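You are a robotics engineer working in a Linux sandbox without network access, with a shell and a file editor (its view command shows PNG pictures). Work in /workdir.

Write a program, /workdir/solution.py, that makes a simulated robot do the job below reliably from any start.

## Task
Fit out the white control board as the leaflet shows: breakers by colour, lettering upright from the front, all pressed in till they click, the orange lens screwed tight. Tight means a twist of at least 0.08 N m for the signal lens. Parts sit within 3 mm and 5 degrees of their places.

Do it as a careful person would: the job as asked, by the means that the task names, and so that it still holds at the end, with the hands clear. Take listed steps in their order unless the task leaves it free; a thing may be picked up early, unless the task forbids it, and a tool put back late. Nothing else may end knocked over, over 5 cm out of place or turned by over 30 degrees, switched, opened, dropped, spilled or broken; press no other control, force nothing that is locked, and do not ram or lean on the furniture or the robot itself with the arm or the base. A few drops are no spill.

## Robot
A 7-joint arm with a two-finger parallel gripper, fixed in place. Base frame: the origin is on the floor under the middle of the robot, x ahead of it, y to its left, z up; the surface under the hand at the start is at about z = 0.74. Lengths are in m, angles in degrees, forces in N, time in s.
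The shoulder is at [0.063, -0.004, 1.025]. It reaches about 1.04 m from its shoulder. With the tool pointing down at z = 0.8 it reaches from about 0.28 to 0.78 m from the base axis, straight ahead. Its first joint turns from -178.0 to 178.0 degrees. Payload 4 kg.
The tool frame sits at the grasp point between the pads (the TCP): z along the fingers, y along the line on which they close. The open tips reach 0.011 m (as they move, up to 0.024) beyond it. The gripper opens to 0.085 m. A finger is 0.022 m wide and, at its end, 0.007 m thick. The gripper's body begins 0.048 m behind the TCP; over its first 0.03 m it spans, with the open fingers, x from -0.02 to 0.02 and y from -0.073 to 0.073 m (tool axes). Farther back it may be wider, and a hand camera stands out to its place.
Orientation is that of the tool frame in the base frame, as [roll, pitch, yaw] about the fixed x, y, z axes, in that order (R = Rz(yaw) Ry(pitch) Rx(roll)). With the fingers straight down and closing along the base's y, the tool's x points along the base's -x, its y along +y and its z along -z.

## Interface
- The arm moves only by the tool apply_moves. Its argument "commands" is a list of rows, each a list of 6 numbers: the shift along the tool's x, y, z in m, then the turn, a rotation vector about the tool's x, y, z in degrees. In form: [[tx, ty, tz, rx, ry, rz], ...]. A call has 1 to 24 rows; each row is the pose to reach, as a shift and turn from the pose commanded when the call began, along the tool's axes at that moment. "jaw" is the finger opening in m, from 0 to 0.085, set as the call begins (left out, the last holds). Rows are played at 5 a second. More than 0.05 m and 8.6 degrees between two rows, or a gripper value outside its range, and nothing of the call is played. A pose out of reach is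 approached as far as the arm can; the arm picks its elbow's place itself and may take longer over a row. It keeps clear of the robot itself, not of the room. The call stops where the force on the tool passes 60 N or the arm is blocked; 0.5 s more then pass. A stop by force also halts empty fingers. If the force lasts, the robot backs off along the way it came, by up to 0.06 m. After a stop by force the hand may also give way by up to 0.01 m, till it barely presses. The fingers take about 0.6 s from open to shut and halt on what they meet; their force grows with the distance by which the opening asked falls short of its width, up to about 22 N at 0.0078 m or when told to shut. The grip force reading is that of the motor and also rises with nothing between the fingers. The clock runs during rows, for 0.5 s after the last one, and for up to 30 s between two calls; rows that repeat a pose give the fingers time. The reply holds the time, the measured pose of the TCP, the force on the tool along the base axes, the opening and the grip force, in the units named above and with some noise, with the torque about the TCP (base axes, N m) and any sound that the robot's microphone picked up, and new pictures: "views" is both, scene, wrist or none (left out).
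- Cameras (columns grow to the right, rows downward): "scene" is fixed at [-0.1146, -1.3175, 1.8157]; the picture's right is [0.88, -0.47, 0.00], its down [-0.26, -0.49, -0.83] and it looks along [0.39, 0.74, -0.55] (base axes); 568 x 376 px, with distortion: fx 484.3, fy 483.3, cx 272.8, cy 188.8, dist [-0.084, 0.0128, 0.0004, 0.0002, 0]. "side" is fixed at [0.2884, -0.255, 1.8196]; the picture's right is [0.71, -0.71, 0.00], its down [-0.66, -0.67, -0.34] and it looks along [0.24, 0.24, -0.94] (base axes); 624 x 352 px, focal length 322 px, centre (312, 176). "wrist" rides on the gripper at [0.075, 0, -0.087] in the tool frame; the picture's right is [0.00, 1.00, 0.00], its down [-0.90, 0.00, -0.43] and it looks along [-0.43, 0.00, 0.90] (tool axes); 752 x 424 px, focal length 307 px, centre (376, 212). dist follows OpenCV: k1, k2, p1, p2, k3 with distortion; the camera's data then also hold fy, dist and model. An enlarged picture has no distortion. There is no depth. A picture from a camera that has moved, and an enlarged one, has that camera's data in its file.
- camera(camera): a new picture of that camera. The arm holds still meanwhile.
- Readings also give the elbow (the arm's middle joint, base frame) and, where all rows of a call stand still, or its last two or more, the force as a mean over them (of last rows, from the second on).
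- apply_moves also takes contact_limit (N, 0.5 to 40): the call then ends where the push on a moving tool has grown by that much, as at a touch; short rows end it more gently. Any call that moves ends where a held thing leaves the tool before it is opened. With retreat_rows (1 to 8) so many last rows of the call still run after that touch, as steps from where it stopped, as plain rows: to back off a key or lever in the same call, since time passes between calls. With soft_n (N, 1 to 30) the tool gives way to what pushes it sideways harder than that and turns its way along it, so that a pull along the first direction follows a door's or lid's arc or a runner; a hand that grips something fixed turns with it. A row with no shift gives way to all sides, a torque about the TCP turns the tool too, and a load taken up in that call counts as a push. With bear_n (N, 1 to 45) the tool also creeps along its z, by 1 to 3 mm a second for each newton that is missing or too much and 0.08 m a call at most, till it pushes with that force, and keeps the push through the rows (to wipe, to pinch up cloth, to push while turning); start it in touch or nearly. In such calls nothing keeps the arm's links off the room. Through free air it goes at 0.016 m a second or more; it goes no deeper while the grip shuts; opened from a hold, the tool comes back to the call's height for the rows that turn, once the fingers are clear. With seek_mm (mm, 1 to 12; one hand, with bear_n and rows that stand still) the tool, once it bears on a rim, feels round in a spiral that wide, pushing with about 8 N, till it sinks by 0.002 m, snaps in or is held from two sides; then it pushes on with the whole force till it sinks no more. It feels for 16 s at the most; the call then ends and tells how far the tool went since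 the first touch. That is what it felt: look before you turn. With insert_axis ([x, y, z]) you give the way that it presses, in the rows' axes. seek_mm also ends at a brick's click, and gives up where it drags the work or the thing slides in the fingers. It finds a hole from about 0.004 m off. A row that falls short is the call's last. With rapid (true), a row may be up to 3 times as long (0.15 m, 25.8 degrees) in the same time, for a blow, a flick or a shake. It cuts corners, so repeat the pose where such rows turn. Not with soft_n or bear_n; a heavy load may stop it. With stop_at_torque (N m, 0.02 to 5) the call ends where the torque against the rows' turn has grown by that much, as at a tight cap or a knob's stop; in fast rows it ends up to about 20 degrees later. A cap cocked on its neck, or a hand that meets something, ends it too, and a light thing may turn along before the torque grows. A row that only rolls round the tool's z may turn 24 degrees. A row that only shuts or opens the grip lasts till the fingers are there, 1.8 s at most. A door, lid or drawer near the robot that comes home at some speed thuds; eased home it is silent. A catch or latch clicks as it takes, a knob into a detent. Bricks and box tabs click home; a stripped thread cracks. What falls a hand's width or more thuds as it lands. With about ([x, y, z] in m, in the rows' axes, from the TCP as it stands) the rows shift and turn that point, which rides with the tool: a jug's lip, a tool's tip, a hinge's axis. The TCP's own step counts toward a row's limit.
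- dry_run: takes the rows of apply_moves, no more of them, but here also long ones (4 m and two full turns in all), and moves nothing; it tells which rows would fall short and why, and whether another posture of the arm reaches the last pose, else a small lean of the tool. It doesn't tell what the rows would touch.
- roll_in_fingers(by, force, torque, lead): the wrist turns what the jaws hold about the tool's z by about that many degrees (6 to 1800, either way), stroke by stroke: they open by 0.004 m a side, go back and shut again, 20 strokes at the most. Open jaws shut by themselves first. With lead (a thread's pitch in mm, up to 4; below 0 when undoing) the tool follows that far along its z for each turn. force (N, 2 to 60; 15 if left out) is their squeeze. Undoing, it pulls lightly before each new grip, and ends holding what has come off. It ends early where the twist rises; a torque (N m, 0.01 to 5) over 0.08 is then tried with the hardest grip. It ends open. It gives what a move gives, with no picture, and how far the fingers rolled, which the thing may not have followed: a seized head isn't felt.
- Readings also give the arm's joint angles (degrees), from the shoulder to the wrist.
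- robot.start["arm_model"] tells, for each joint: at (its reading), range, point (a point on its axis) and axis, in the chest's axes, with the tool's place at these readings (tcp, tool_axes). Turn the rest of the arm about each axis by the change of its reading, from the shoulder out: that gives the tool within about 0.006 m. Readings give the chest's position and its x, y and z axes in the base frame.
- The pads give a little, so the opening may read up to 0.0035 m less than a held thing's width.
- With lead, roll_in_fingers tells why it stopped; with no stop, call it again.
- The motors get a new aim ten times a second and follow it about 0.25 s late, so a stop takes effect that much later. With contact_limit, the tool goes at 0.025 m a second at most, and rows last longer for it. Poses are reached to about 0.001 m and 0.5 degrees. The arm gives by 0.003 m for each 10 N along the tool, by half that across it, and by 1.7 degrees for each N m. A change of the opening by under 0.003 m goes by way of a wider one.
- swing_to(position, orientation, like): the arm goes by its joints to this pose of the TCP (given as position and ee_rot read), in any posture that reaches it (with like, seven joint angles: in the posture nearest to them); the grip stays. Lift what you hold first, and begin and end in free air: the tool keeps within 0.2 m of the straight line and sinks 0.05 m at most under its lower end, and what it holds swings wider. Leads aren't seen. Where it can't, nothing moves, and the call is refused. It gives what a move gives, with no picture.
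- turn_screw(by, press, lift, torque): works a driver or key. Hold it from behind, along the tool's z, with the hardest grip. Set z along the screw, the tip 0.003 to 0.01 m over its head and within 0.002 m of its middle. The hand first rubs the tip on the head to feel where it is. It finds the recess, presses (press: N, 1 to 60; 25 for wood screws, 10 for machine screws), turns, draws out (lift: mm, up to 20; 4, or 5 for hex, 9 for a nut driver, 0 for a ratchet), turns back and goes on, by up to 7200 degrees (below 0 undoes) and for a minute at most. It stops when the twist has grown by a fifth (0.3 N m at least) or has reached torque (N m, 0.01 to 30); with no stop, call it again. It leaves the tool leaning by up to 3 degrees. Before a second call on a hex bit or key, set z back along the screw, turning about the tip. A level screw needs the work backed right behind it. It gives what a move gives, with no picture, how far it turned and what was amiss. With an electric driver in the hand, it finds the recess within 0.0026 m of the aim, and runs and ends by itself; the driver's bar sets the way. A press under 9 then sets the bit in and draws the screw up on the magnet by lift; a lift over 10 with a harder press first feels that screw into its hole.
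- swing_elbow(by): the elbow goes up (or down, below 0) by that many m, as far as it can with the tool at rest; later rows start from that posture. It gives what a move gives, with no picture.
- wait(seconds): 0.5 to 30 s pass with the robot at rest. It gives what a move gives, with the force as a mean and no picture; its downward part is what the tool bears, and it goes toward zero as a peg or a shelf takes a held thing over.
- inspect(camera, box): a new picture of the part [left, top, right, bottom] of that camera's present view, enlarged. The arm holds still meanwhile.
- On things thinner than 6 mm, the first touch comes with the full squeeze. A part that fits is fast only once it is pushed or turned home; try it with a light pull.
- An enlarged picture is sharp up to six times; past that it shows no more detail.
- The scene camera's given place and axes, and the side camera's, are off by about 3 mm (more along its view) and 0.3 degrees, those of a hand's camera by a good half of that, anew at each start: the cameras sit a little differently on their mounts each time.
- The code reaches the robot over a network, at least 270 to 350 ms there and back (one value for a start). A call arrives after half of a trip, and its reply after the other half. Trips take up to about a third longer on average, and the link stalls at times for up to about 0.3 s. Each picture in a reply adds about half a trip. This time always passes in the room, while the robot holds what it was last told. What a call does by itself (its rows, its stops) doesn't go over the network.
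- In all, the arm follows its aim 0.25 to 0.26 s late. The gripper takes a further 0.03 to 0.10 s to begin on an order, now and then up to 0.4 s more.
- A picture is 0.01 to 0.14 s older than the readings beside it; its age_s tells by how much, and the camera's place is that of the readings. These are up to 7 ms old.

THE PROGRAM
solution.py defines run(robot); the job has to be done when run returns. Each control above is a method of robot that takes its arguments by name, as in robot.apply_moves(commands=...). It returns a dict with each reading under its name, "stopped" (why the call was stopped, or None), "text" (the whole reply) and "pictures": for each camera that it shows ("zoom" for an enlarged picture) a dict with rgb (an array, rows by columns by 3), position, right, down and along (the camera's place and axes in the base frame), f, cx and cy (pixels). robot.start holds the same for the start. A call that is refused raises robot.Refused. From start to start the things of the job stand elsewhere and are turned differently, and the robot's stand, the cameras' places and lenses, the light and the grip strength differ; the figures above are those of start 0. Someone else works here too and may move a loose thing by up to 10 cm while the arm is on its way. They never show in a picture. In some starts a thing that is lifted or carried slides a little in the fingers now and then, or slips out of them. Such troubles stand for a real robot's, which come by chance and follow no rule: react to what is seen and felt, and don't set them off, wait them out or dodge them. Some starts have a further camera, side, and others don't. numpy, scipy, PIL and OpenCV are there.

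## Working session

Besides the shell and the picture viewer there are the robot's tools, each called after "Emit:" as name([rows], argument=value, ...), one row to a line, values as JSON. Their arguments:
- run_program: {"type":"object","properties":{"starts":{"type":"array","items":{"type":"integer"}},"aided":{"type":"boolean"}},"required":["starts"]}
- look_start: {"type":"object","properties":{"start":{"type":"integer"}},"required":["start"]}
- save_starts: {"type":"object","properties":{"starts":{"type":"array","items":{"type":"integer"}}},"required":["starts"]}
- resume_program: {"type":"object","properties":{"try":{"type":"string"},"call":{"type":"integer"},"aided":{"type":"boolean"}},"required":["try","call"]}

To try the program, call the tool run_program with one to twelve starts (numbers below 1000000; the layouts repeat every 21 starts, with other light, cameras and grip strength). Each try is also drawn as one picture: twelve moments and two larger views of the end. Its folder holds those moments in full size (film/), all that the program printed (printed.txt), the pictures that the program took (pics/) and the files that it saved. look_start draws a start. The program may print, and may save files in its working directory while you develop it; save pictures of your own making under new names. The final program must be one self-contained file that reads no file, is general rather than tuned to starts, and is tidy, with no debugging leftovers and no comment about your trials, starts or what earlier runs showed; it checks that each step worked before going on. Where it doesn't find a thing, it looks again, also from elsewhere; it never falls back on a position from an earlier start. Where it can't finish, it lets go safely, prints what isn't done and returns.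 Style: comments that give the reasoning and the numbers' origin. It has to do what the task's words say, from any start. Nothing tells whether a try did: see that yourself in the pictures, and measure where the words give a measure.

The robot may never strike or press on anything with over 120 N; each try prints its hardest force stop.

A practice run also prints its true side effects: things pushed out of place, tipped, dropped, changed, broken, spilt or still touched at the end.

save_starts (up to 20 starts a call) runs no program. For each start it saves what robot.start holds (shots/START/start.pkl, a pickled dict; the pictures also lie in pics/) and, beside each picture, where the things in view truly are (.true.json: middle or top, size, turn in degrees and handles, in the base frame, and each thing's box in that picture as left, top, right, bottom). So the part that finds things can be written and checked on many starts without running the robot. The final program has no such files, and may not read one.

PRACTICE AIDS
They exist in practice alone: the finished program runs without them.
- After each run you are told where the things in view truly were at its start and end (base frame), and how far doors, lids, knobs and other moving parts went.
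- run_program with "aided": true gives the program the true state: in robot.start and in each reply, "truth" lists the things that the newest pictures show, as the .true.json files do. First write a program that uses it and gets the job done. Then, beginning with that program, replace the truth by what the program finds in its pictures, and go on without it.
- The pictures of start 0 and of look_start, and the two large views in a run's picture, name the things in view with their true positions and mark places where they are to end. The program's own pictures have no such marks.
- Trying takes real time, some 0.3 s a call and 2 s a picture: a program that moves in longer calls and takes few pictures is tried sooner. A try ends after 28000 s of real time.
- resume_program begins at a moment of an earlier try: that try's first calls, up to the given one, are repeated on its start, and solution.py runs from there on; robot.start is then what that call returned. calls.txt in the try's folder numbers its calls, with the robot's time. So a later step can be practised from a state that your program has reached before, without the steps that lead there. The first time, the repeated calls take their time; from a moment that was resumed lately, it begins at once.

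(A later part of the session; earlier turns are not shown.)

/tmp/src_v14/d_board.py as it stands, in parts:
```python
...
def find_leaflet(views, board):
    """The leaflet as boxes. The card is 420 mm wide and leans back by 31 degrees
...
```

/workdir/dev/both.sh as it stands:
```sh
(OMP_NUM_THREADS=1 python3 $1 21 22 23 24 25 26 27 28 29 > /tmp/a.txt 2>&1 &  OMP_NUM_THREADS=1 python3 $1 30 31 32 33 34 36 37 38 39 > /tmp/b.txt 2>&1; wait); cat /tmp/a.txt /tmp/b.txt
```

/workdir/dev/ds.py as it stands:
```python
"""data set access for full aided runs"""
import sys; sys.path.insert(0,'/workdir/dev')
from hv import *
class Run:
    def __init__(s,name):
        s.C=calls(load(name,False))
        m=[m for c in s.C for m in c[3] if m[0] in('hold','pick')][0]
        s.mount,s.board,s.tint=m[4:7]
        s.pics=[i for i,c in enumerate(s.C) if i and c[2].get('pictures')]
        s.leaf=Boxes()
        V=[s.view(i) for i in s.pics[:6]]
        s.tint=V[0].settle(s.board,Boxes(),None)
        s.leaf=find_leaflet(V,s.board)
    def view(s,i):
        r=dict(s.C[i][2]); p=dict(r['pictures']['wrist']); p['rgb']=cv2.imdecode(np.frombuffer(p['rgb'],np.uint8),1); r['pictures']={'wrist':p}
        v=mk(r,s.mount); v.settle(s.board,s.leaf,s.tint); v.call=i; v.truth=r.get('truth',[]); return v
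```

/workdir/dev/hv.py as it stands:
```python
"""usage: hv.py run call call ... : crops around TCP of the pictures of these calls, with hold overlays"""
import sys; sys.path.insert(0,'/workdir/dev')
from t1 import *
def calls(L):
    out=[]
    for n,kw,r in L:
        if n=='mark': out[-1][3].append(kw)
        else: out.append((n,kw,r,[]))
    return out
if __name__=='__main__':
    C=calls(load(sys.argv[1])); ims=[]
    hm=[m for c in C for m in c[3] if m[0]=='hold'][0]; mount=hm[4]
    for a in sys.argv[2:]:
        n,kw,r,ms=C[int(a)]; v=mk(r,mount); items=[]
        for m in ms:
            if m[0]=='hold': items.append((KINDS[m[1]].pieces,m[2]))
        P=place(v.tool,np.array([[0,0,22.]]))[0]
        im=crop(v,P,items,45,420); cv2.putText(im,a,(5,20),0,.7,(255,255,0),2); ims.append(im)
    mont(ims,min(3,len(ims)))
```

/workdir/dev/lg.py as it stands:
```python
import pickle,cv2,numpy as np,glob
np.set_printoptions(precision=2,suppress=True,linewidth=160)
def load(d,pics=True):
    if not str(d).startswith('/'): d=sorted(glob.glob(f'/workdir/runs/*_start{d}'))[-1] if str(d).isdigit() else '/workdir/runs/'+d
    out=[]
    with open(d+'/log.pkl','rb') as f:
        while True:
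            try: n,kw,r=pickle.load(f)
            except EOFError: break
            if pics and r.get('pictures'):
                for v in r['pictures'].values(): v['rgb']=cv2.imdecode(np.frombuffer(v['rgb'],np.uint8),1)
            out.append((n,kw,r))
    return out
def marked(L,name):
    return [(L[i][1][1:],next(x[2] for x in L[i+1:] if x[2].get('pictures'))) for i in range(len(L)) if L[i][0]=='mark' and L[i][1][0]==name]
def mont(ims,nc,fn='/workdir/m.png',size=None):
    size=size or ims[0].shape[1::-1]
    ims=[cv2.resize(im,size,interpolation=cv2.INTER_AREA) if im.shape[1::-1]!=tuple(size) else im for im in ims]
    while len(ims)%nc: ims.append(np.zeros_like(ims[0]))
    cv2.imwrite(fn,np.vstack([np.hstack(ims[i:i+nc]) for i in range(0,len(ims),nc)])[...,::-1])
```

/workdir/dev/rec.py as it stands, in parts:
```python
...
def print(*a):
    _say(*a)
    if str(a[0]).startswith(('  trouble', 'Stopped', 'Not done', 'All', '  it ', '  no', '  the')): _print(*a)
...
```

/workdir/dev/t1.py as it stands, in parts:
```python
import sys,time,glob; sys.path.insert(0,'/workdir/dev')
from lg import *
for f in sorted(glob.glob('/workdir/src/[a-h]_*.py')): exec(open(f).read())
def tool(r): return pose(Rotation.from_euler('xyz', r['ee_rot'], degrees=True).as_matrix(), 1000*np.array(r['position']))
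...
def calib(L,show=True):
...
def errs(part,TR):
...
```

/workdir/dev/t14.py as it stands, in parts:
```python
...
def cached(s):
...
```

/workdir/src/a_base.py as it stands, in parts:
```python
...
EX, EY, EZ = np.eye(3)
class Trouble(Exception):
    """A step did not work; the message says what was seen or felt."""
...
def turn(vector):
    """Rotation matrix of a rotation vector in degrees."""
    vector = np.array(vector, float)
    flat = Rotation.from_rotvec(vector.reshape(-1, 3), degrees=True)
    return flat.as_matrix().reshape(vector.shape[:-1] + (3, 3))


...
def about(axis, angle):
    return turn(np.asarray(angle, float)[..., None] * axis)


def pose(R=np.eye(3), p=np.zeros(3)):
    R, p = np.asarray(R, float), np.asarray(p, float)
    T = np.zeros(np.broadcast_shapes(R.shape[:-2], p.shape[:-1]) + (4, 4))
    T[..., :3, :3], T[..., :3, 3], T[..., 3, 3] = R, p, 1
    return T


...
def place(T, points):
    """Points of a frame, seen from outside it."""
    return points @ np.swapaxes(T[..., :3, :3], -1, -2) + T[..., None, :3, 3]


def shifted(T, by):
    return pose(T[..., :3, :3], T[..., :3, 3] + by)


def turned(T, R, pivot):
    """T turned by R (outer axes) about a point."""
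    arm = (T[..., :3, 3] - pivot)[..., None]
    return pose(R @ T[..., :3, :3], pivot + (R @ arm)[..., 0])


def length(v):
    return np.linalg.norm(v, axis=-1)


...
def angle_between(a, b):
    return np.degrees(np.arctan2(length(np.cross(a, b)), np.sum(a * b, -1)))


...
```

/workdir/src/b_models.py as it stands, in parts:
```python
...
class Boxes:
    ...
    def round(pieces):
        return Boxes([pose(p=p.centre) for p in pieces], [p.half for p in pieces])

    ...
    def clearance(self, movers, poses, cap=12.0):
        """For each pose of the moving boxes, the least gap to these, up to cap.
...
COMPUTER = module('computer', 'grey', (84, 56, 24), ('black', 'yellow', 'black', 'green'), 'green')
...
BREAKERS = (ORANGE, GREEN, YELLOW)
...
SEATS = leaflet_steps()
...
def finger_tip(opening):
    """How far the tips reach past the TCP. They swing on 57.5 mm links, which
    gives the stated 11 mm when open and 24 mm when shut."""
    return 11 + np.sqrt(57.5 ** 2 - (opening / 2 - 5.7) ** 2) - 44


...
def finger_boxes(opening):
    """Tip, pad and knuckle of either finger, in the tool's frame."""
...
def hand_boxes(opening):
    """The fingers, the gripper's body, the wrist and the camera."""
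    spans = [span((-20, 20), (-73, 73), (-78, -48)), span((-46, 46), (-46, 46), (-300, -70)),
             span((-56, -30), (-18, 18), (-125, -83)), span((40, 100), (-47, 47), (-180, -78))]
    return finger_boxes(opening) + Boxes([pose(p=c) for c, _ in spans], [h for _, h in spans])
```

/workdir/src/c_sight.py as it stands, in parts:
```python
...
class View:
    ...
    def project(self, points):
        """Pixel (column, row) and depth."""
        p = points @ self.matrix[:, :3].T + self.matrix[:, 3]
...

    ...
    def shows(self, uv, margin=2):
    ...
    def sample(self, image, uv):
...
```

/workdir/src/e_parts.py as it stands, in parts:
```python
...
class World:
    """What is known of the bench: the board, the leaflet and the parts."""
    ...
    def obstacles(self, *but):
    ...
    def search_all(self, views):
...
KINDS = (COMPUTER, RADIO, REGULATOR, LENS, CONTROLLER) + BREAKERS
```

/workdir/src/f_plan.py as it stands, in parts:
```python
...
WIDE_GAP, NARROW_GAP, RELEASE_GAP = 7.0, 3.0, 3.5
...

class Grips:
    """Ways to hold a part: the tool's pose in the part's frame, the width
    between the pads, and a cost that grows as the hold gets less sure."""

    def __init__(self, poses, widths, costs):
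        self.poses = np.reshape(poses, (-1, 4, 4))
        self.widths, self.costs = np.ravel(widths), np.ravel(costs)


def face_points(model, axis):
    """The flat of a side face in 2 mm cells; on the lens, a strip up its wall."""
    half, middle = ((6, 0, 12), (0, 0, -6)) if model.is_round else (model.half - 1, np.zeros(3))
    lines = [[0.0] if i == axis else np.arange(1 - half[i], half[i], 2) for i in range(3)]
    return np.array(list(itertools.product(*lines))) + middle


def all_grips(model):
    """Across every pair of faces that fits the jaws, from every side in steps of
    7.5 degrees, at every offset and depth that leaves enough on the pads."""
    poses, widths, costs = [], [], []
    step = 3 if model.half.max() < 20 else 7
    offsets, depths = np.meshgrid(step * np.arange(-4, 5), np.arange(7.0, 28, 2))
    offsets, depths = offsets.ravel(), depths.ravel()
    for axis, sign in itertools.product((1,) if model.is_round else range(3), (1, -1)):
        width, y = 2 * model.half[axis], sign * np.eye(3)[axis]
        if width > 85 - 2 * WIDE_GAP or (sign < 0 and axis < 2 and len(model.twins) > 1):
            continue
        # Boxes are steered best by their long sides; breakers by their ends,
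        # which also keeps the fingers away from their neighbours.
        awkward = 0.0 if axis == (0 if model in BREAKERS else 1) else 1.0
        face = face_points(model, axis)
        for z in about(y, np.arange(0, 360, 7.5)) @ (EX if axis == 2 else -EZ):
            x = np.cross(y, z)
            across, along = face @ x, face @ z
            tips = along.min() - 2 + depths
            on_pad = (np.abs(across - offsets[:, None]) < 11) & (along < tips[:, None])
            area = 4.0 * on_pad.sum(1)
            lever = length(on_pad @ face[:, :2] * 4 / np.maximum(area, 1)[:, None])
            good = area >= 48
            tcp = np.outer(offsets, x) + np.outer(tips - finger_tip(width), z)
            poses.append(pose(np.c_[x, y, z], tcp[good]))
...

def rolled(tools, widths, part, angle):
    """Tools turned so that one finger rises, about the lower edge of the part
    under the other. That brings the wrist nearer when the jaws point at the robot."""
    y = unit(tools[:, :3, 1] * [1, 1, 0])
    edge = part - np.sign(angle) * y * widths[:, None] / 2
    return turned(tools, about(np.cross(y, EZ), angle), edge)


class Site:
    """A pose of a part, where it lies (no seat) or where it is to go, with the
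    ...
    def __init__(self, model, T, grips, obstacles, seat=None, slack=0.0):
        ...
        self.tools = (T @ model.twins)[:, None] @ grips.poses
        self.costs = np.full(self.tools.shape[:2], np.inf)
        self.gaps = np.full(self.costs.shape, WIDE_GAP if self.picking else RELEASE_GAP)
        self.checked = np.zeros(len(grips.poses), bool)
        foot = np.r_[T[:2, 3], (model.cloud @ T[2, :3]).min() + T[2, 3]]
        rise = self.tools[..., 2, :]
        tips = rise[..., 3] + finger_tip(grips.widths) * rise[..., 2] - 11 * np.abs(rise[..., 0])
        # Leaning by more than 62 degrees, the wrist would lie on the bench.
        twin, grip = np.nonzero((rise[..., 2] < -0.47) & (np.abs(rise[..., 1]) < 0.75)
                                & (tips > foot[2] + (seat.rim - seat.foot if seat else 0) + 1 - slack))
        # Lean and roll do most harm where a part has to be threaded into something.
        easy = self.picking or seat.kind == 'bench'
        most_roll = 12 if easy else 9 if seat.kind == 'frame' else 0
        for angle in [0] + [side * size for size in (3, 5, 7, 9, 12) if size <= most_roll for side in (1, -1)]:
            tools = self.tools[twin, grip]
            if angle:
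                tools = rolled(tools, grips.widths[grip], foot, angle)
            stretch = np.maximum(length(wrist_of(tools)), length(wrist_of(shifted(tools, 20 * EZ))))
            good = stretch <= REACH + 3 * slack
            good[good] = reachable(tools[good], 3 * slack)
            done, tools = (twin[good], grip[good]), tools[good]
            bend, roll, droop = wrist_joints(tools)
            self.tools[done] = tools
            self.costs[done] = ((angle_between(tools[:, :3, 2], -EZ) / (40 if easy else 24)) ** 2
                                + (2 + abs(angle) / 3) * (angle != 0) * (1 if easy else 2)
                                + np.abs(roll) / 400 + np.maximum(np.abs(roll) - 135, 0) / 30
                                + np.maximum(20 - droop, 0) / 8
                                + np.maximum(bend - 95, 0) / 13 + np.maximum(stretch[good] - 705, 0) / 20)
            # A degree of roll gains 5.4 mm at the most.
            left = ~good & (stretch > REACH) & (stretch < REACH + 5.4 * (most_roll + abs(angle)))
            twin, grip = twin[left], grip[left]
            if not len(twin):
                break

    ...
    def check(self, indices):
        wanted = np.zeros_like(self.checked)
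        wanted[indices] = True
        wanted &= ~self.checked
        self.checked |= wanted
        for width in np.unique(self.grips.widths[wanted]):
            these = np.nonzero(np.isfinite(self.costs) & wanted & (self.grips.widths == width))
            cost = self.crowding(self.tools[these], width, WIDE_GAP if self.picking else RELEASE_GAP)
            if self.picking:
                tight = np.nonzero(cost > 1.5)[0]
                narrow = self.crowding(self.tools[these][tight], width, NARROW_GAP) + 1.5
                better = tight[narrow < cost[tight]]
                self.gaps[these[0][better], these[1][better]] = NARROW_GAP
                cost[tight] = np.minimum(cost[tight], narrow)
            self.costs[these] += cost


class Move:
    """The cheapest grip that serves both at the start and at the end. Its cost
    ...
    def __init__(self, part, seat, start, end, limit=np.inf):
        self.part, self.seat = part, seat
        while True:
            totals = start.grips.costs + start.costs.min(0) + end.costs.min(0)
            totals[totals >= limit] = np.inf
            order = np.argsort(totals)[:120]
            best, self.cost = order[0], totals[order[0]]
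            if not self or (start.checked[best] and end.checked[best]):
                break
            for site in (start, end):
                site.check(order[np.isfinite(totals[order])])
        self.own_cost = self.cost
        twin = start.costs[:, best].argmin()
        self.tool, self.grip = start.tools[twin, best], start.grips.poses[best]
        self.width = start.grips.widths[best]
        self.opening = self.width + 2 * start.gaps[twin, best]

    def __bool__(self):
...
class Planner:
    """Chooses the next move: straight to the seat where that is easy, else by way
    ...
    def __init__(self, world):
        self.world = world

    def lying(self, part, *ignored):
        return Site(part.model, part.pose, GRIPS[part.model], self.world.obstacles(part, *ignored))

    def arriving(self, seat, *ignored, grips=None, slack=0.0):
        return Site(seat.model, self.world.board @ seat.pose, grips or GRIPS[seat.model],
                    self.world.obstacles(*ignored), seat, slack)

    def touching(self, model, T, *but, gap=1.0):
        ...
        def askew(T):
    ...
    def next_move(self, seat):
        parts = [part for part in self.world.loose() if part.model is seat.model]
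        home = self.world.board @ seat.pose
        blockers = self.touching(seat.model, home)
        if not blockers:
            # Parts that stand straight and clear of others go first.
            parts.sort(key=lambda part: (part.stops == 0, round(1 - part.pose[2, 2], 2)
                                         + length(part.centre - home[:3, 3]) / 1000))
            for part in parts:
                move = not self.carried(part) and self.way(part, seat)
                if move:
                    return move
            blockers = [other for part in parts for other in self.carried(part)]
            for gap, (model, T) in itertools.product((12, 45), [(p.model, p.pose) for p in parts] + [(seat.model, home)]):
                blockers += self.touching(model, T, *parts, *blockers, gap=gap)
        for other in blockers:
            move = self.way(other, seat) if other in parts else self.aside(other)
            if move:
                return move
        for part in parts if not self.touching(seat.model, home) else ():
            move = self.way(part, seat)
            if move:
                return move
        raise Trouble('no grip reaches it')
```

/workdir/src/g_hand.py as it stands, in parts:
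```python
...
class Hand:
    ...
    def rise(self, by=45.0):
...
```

```bash
cd /workdir/dev; cat > p1.py <<'E'
from ds import *
R=Run('45'); V=[R.view(i) for i in R.pics[:6]]; W=World(R.board,R.leaf); W.search_all(V)
p=[p for p in W.parts if p.model is COMPUTER][0]; print(p.pose, errs(p,R.C[0][2]['truth']+V[1].truth)[1:], len(p.views))
P=Planner(W)
for dz in (0,3):
    p.pose=shifted(p.pose,dz*EZ)
    s=P.lying(p); print('reach',np.isfinite(s.costs).sum()); idx=np.nonzero(np.isfinite(s.costs))
    T=s.tools[idx]; hand=finger_boxes(56)+hand_boxes(62)
    room=s.obstacles.clearance(hand,T); print('room',np.sort(room)[-5:], 'fixed',np.sort(W.fixed.clearance(hand,T))[-5:])
    b=room.argmax(); print('lean',angle_between(T[b,:3,2],-EZ),T[b])
    s.check(np.arange(s.costs.shape[1])); print('free',np.isfinite(s.costs).sum(), (s.costs+s.grips.costs).min())
    e=P.arriving(SEATS[0],p); print(Move(p,SEATS[0],s,e).cost)
    try: m=P.next_move(SEATS[0]); print(m.seat,m.cost)
    except Trouble as t: print(t)
print([v.shows(v.project(p.centre)[0],6) for v in V],[v.project(p.centre)[0] for v in V[:2]])
mont([V[0].rgb,V[1].rgb],2)
E
python p1.py
```

```text
[[  0.65   0.74  -0.19 518.33]
 [ -0.76   0.65  -0.04 655.42]
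 [  0.09   0.18   0.98 763.7 ]
 [  0.     0.     0.     1.  ]] (array([3.33, 2.42, 5.7 ]), np.float64(-0.4168331575153843), np.float64(4.53296444685018)) 1
reach 1203
room [12. 12. 12. 12. 12.] fixed [12. 12. 12. 12. 12.]
lean 17.98341723156504 [[ -0.64   0.72   0.28 522.69]
 [  0.76   0.63   0.12 634.57]
 [ -0.09   0.29  -0.95 792.67]
 [  0.     0.     0.     1.  ]]
free 783 5.069624830839509
6.207701364797395
computer for the frame at (126, 122) 6.207701364797395
reach 1204
room [12. 12. 12. 12. 12.] fixed [12. 12. 12. 12. 12.]
lean 17.98341723156504 [[ -0.64   0.72   0.28 527.17]
 [  0.76   0.63   0.12 629.22]
 [ -0.09   0.29  -0.95 796.31]
 [  0.     0.     0.     1.  ]]
free 846 5.077571255356393
6.223954924595689
computer for the frame at (126, 122) 6.223954924595689
[np.False_, np.True_, np.False_, np.False_, np.False_, np.False_] [array([-29.86, 272.82]), array([299.89,  64.78])]
```

View /workdir/m.png

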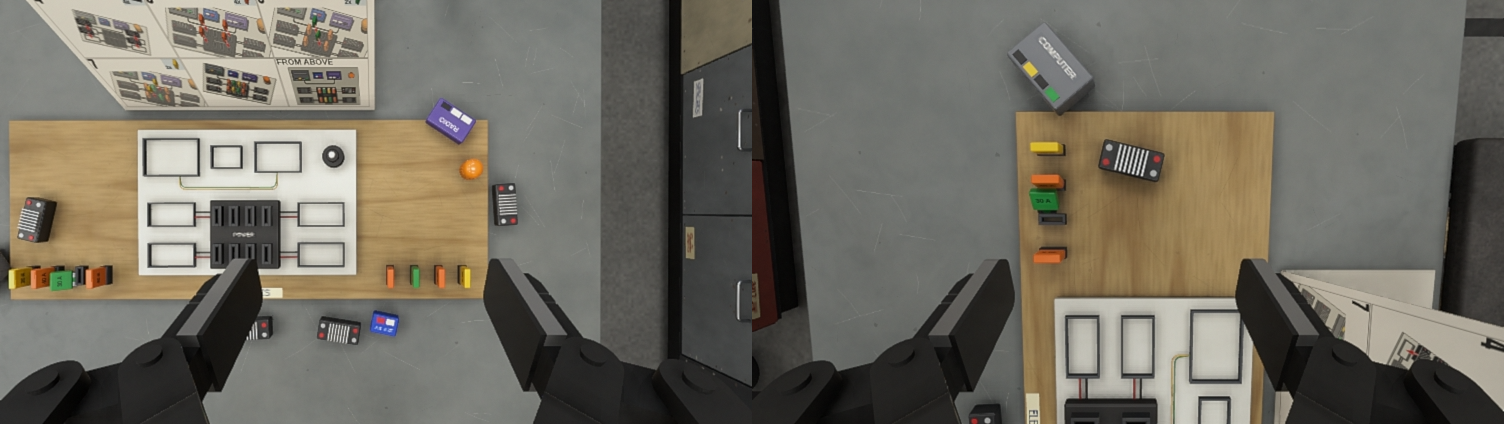

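```bash
cd /workdir/dev; sed -i "s#glob.glob('/workdir/src/\[a-h\]_\*.py')#glob.glob(os.environ.get('SRC','/workdir/src')+'/[a-h]_*.py')#; s#^import sys,time,glob;#import os,sys,time,glob;#" t1.py; SRC=/workdir/dev/src_v14 python p1.py | grep -v '^ \['
```

```text
[[  0.65   0.75   0.04 514.96]
reach 0
room [] fixed []Traceback (most recent call last):
  File "/workdir/dev/p1.py", line 10, in <module>
    b=room.argmax(); print('lean',angle_between(T[b,:3,2],-EZ),T[b])
ValueError: attempt to get argmax of an empty sequence
```

```bash
cd /workdir/dev; SRC=/workdir/dev/src_v14 python p1.py 2>&1 | head -5; cat > p2.py <<'E'
from t14 import *
W=cached(24); P=Planner(W); p=[p for p in W.parts if p.model is COMPUTER][0]
for tx in (-8,0,8):
  for ty in (-8,0,8):
    p.pose=pose(turn((tx,ty,0))@about(EZ,-49.5),(515,653,757)); s=P.lying(p); n=np.isfinite(s.costs).sum(); s.check(np.arange(s.costs.shape[1])); print(tx,ty,n,np.isfinite(s.costs).sum(),'%.1f'%(s.costs+s.grips.costs).min(),end=' | ')
  print()
E
python p2.py
```

```text
[[  0.65   0.75   0.04 514.96]
 [ -0.75   0.64   0.15 653.44]
 [  0.09  -0.13   0.99 755.48]
 [  0.     0.     0.     1.  ]] (array([-0.04,  0.44, -2.52]), np.float64(0.12430303172590129), np.float64(1.9824673648630604)) 1
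reach 0
-8 -8 353 117 8.3 | -8 0 0 0 inf | -8 8 0 0 inf | 
0 -8 933 426 6.2 | 0 0 262 80 8.1 | 0 8 0 0 inf | 
8 -8 1282 600 3.0 | 8 0 956 427 6.2 | 8 8 233 91 8.2 | 
```

```bash
cd /workdir/dev; cat > l1.py <<'E'
from t14 import *
ims=[]
for s in [*range(21,35),*range(36,40)]:
    L=load(s); V,board,mount,tint=calib(L,False); leaf=find_leaflet(V,board)
    C=leaf.poses[0]; ys=np.linspace(-65,-205,240); zs=np.linspace(-85,-165,137)
    P=place(C,np.stack(np.broadcast_arrays(-2,ys[None],zs[:,None]),-1))
    v=max(V,key=lambda v:v.shows(v.project(P)[0]).mean()*np.ptp(v.project(P[[0,-1],120])[0],axis=0).max())
    im=v.sample(v.rgb,v.project(P)[0]); cv2.putText(im,str(s%21),(3,14),0,.5,(0,0,255),1); ims.append(im)
mont(ims,6)
E
python l1.py
```

```text
(no output)
```

View /workdir/m.png

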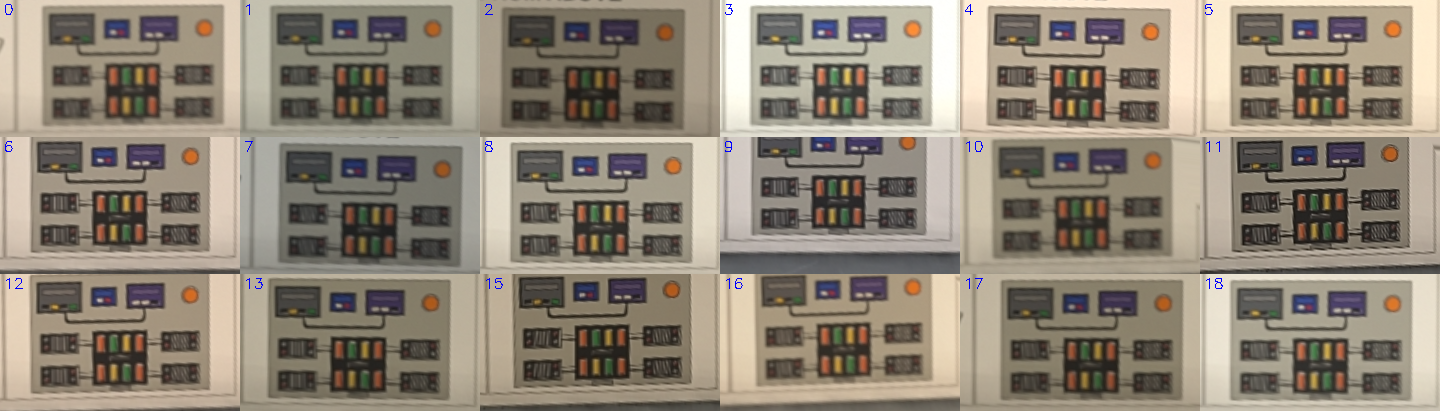

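```bash
cd /workdir; python - <<'E'
p='src/f_plan.py'; s=open(p).read()
a=s.index("class Grips:"); b=s.index("def rolled(")
s=s[:a]+'''class Grips:
    """Ways to hold a part: the tool's pose in the part's frame, the width
    between the pads, a cost that grows as the hold gets less sure, and how much
    wider the part is to jaws that meet it askew."""

    def __init__(self, poses, widths, costs, skews=0.0):
        self.poses = np.reshape(poses, (-1, 4, 4))
        self.widths, self.costs = np.ravel(widths), np.ravel(costs)
        self.skews = np.broadcast_to(skews, self.widths.shape)


def face_points(model, axis):
    """The flat of a side face in 2 mm cells. On the lens it is a strip up its
    wall, and under a breaker the end of its blade."""
    half, middle = ((6, 0, 12), (0, 0, -6)) if model.is_round else (model.half - 1, np.zeros(3))
    if model in BREAKERS and axis == 2:
        half = model.pieces[1].half + 1
    lines = [[0.0] if i == axis else np.arange(1 - half[i], half[i], 2) for i in range(3)]
    return np.array(list(itertools.product(*lines))) + middle


def all_grips(model):
    """Across every pair of faces that fits the jaws, from every side in steps of
    7.5 degrees, at every offset and depth that leaves enough on the pads."""
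    rows = []
    step = 3 if model.half.max() < 20 else 7
    offsets, depths = np.meshgrid(step * np.arange(-4, 5), np.arange(7.0, 28, 2))
    offsets, depths = offsets.ravel(), depths.ravel()
    for axis, sign in itertools.product((1,) if model.is_round else range(3), (1, -1)):
        low, high = model.cloud[:, axis].min(), model.cloud[:, axis].max()
        width, y = np.round(high - low), sign * np.eye(3)[axis]
        if width > 85 - 2 * WIDE_GAP or (sign < 0 and axis < 2 and len(model.twins) > 1):
            continue
        # Boxes are steered best by their long sides; breakers by their ends,
        # which also keeps the fingers away from their neighbours.
        awkward = 0.0 if axis == (0 if model in BREAKERS else 1) else 1.0
        face = face_points(model, axis)
        for z in about(y, np.arange(0, 360, 7.5)) @ (EX if axis == 2 else -EZ):
            x = np.cross(y, z)
            across, along = face @ x, face @ z
            tips = along.min() - 2 + depths
            on_pad = (np.abs(across - offsets[:, None]) < 11) & (along < tips[:, None])
            area = np.maximum(4.0 * on_pad.sum(1), 1)
            lever = length(on_pad @ face[:, :2] * 4 / area[:, None])
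            tcps = np.outer(offsets, x) + np.outer(tips - finger_tip(width), z) + sign * y * (low + high) / 2
            costs = 250 / area + lever / 12 + np.abs(offsets) / 20 + awkward
            for T, cost in zip(pose(np.c_[x, y, z], tcps[area >= 48]), costs[area >= 48]):
                rows.append((T, width, cost, 0.0))
                # The computer fits the jaws only one way, and when that points at the
                # robot, no lean gains reach. Turned by 20 degrees, the jaws can lean.
                if model is COMPUTER and axis == 1 and cost < 2.5 and z[2] < -0.7:
                    rows += [(turned(T, about(EZ, skew), T[:3, 3] + 12 * z), width, cost + 7, 14.0)
                             for skew in (-20, 20)]
    return Grips(*map(np.array, zip(*rows)))


GRIPS = {model: all_grips(model) for model in KINDS}


'''+s[b:]
s=s.replace('''        twin, grip = np.nonzero((rise[..., 2] < -0.47) & (np.abs(rise[..., 1]) < 0.75)
                                & (tips > foot[2] + (seat.rim - seat.foot if seat else 0) + 1 - slack))
        # Lean and roll do most harm where a part has to be threaded into something.
        easy = self.picking or seat.kind == 'bench'
''','''        possible = ((rise[..., 2] < -0.47) & (np.abs(rise[..., 1]) < 0.75)
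                    & (tips > foot[2] + (seat.rim - seat.foot if seat else 0) + 1 - slack))
        # Lean, roll and skew do most harm where a part has to be threaded into something.
        easy = self.picking or seat.kind == 'bench'
        twin, grip = np.nonzero(possible & (easy | (grips.skews == 0)))
''')
s=s.replace('''                                + np.maximum(20 - droop, 0) / 8
''','''                                + np.maximum(20 - droop, 0) / 8 + np.maximum(-tools[:, 2, 0], 0)
''')
s=s.replace('''        for width in np.unique(self.grips.widths[wanted]):
            these = np.nonzero(np.isfinite(self.costs) & wanted & (self.grips.widths == width))
''','''        widths = self.grips.widths + self.grips.skews
        for width in np.unique(widths[wanted]):
            these = np.nonzero(np.isfinite(self.costs) & wanted & (widths == width))
''')
s=s.replace('''        self.width = start.grips.widths[best]
        self.opening = self.width + 2 * start.gaps[twin, best]
''','''        self.width, self.skew = start.grips.widths[best], start.grips.skews[best]
        self.opening = self.width + self.skew + 2 * start.gaps[twin, best]
''')
s=s.replace('''        self.world = world

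    def lying(self, part, *ignored):
        return Site(part.model, part.pose, GRIPS[part.model], self.world.obstacles(part, *ignored))
''','''        self.world = world
        # After trouble, a sure hold counts for more against lean and reach.
        self.caution = 1.0

    def lying(self, part, *ignored):
        grips = GRIPS[part.model]
        grips = Grips(grips.poses, grips.widths, grips.costs * self.caution, grips.skews)
        return Site(part.model, part.pose, grips, self.world.obstacles(part, *ignored))
''')
s=s.replace("        raise Trouble('no grip reaches it')","        raise Trouble('no grip reaches it')")
open(p,'w').write(s)
E
cd dev; python p2.py; cat > p3.py <<'E'
from t14 import *
W=cached(24); P=Planner(W); p=[p for p in W.parts if p.model is COMPUTER][0]
p.pose=pose(turn((-7.5,2,0))@about(EZ,-49.5),(515,653,757)); t=time.time(); m=P.next_move(SEATS[0]); print(m.part.model.name,m.seat,m.cost,m.skew,m.opening,m.tool,time.time()-t)
print({m.name:len(GRIPS[m].poses) for m in KINDS})
E
python p3.py; bash both.sh t14.py | cut -c1-330 | grep -E 'FAIL|w34/48 lean 0|^27|^34|^37'
```

```text
-8 -8 409 173 8.4 | -8 0 24 24 14.0 | -8 8 6 6 15.9 | 
0 -8 1226 642 6.2 | 0 0 332 150 8.1 | 0 8 24 24 14.4 | 
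8 -8 1830 924 3.0 | 8 0 1421 731 6.2 | 8 8 343 198 8.3 | 
computer computer for the bench at (50, 240) 20.247959284782706 14.0 84.0 [[ -0.35   0.94  -0.07 515.51]
 [  0.85   0.35   0.4  643.44]
 [  0.4    0.08  -0.91 782.88]
 [  0.     0.     0.     1.  ]] 2.7126545906066895
{'computer': 12580, 'radio': 17724, 'regulator': 16984, 'signal lens': 4207, 'speed controller': 11631, 'orange breaker': 16492, 'green breaker': 16492, 'yellow breaker': 16492}
27 6: reg->bench c9.8 w44/58 lean 23>45 g2.9 (3.5s) | rad c5.8 w44/58 lean 22>30 g2.3 (0.1s) | con c9.6 w34/48 lean 45>45 g3.8 (1.3s) | O->bench c20.3 w34/48 lean 0>0 g3.1 (4.0s) | O c11.9 w30/44 lean 60>30 g4.9 (0.0s) | G->holder c8.0 w30/44 lean 19>38 g2.3 (0.8s) | total 13.6
34 13: com c7.6 w56/70 lean 12>0 g0.9 (0.2s) | Y->bench c20.9 w34/48 lean 0>0 g4.8 (5.5s) | Y->holder c15.7 w30/44 lean 60>30 g4.9 (3.9s) | total 13.8
37 16: com->bench c12.9 w56/70 lean 25>23 g1.2 (3.2s) | Y->bench c17.5 w30/44 lean 0>0 g2.2 (6.9s) | Y->holder c15.7 w30/44 lean 60>30 g4.9 (3.8s) | total 18.7
```

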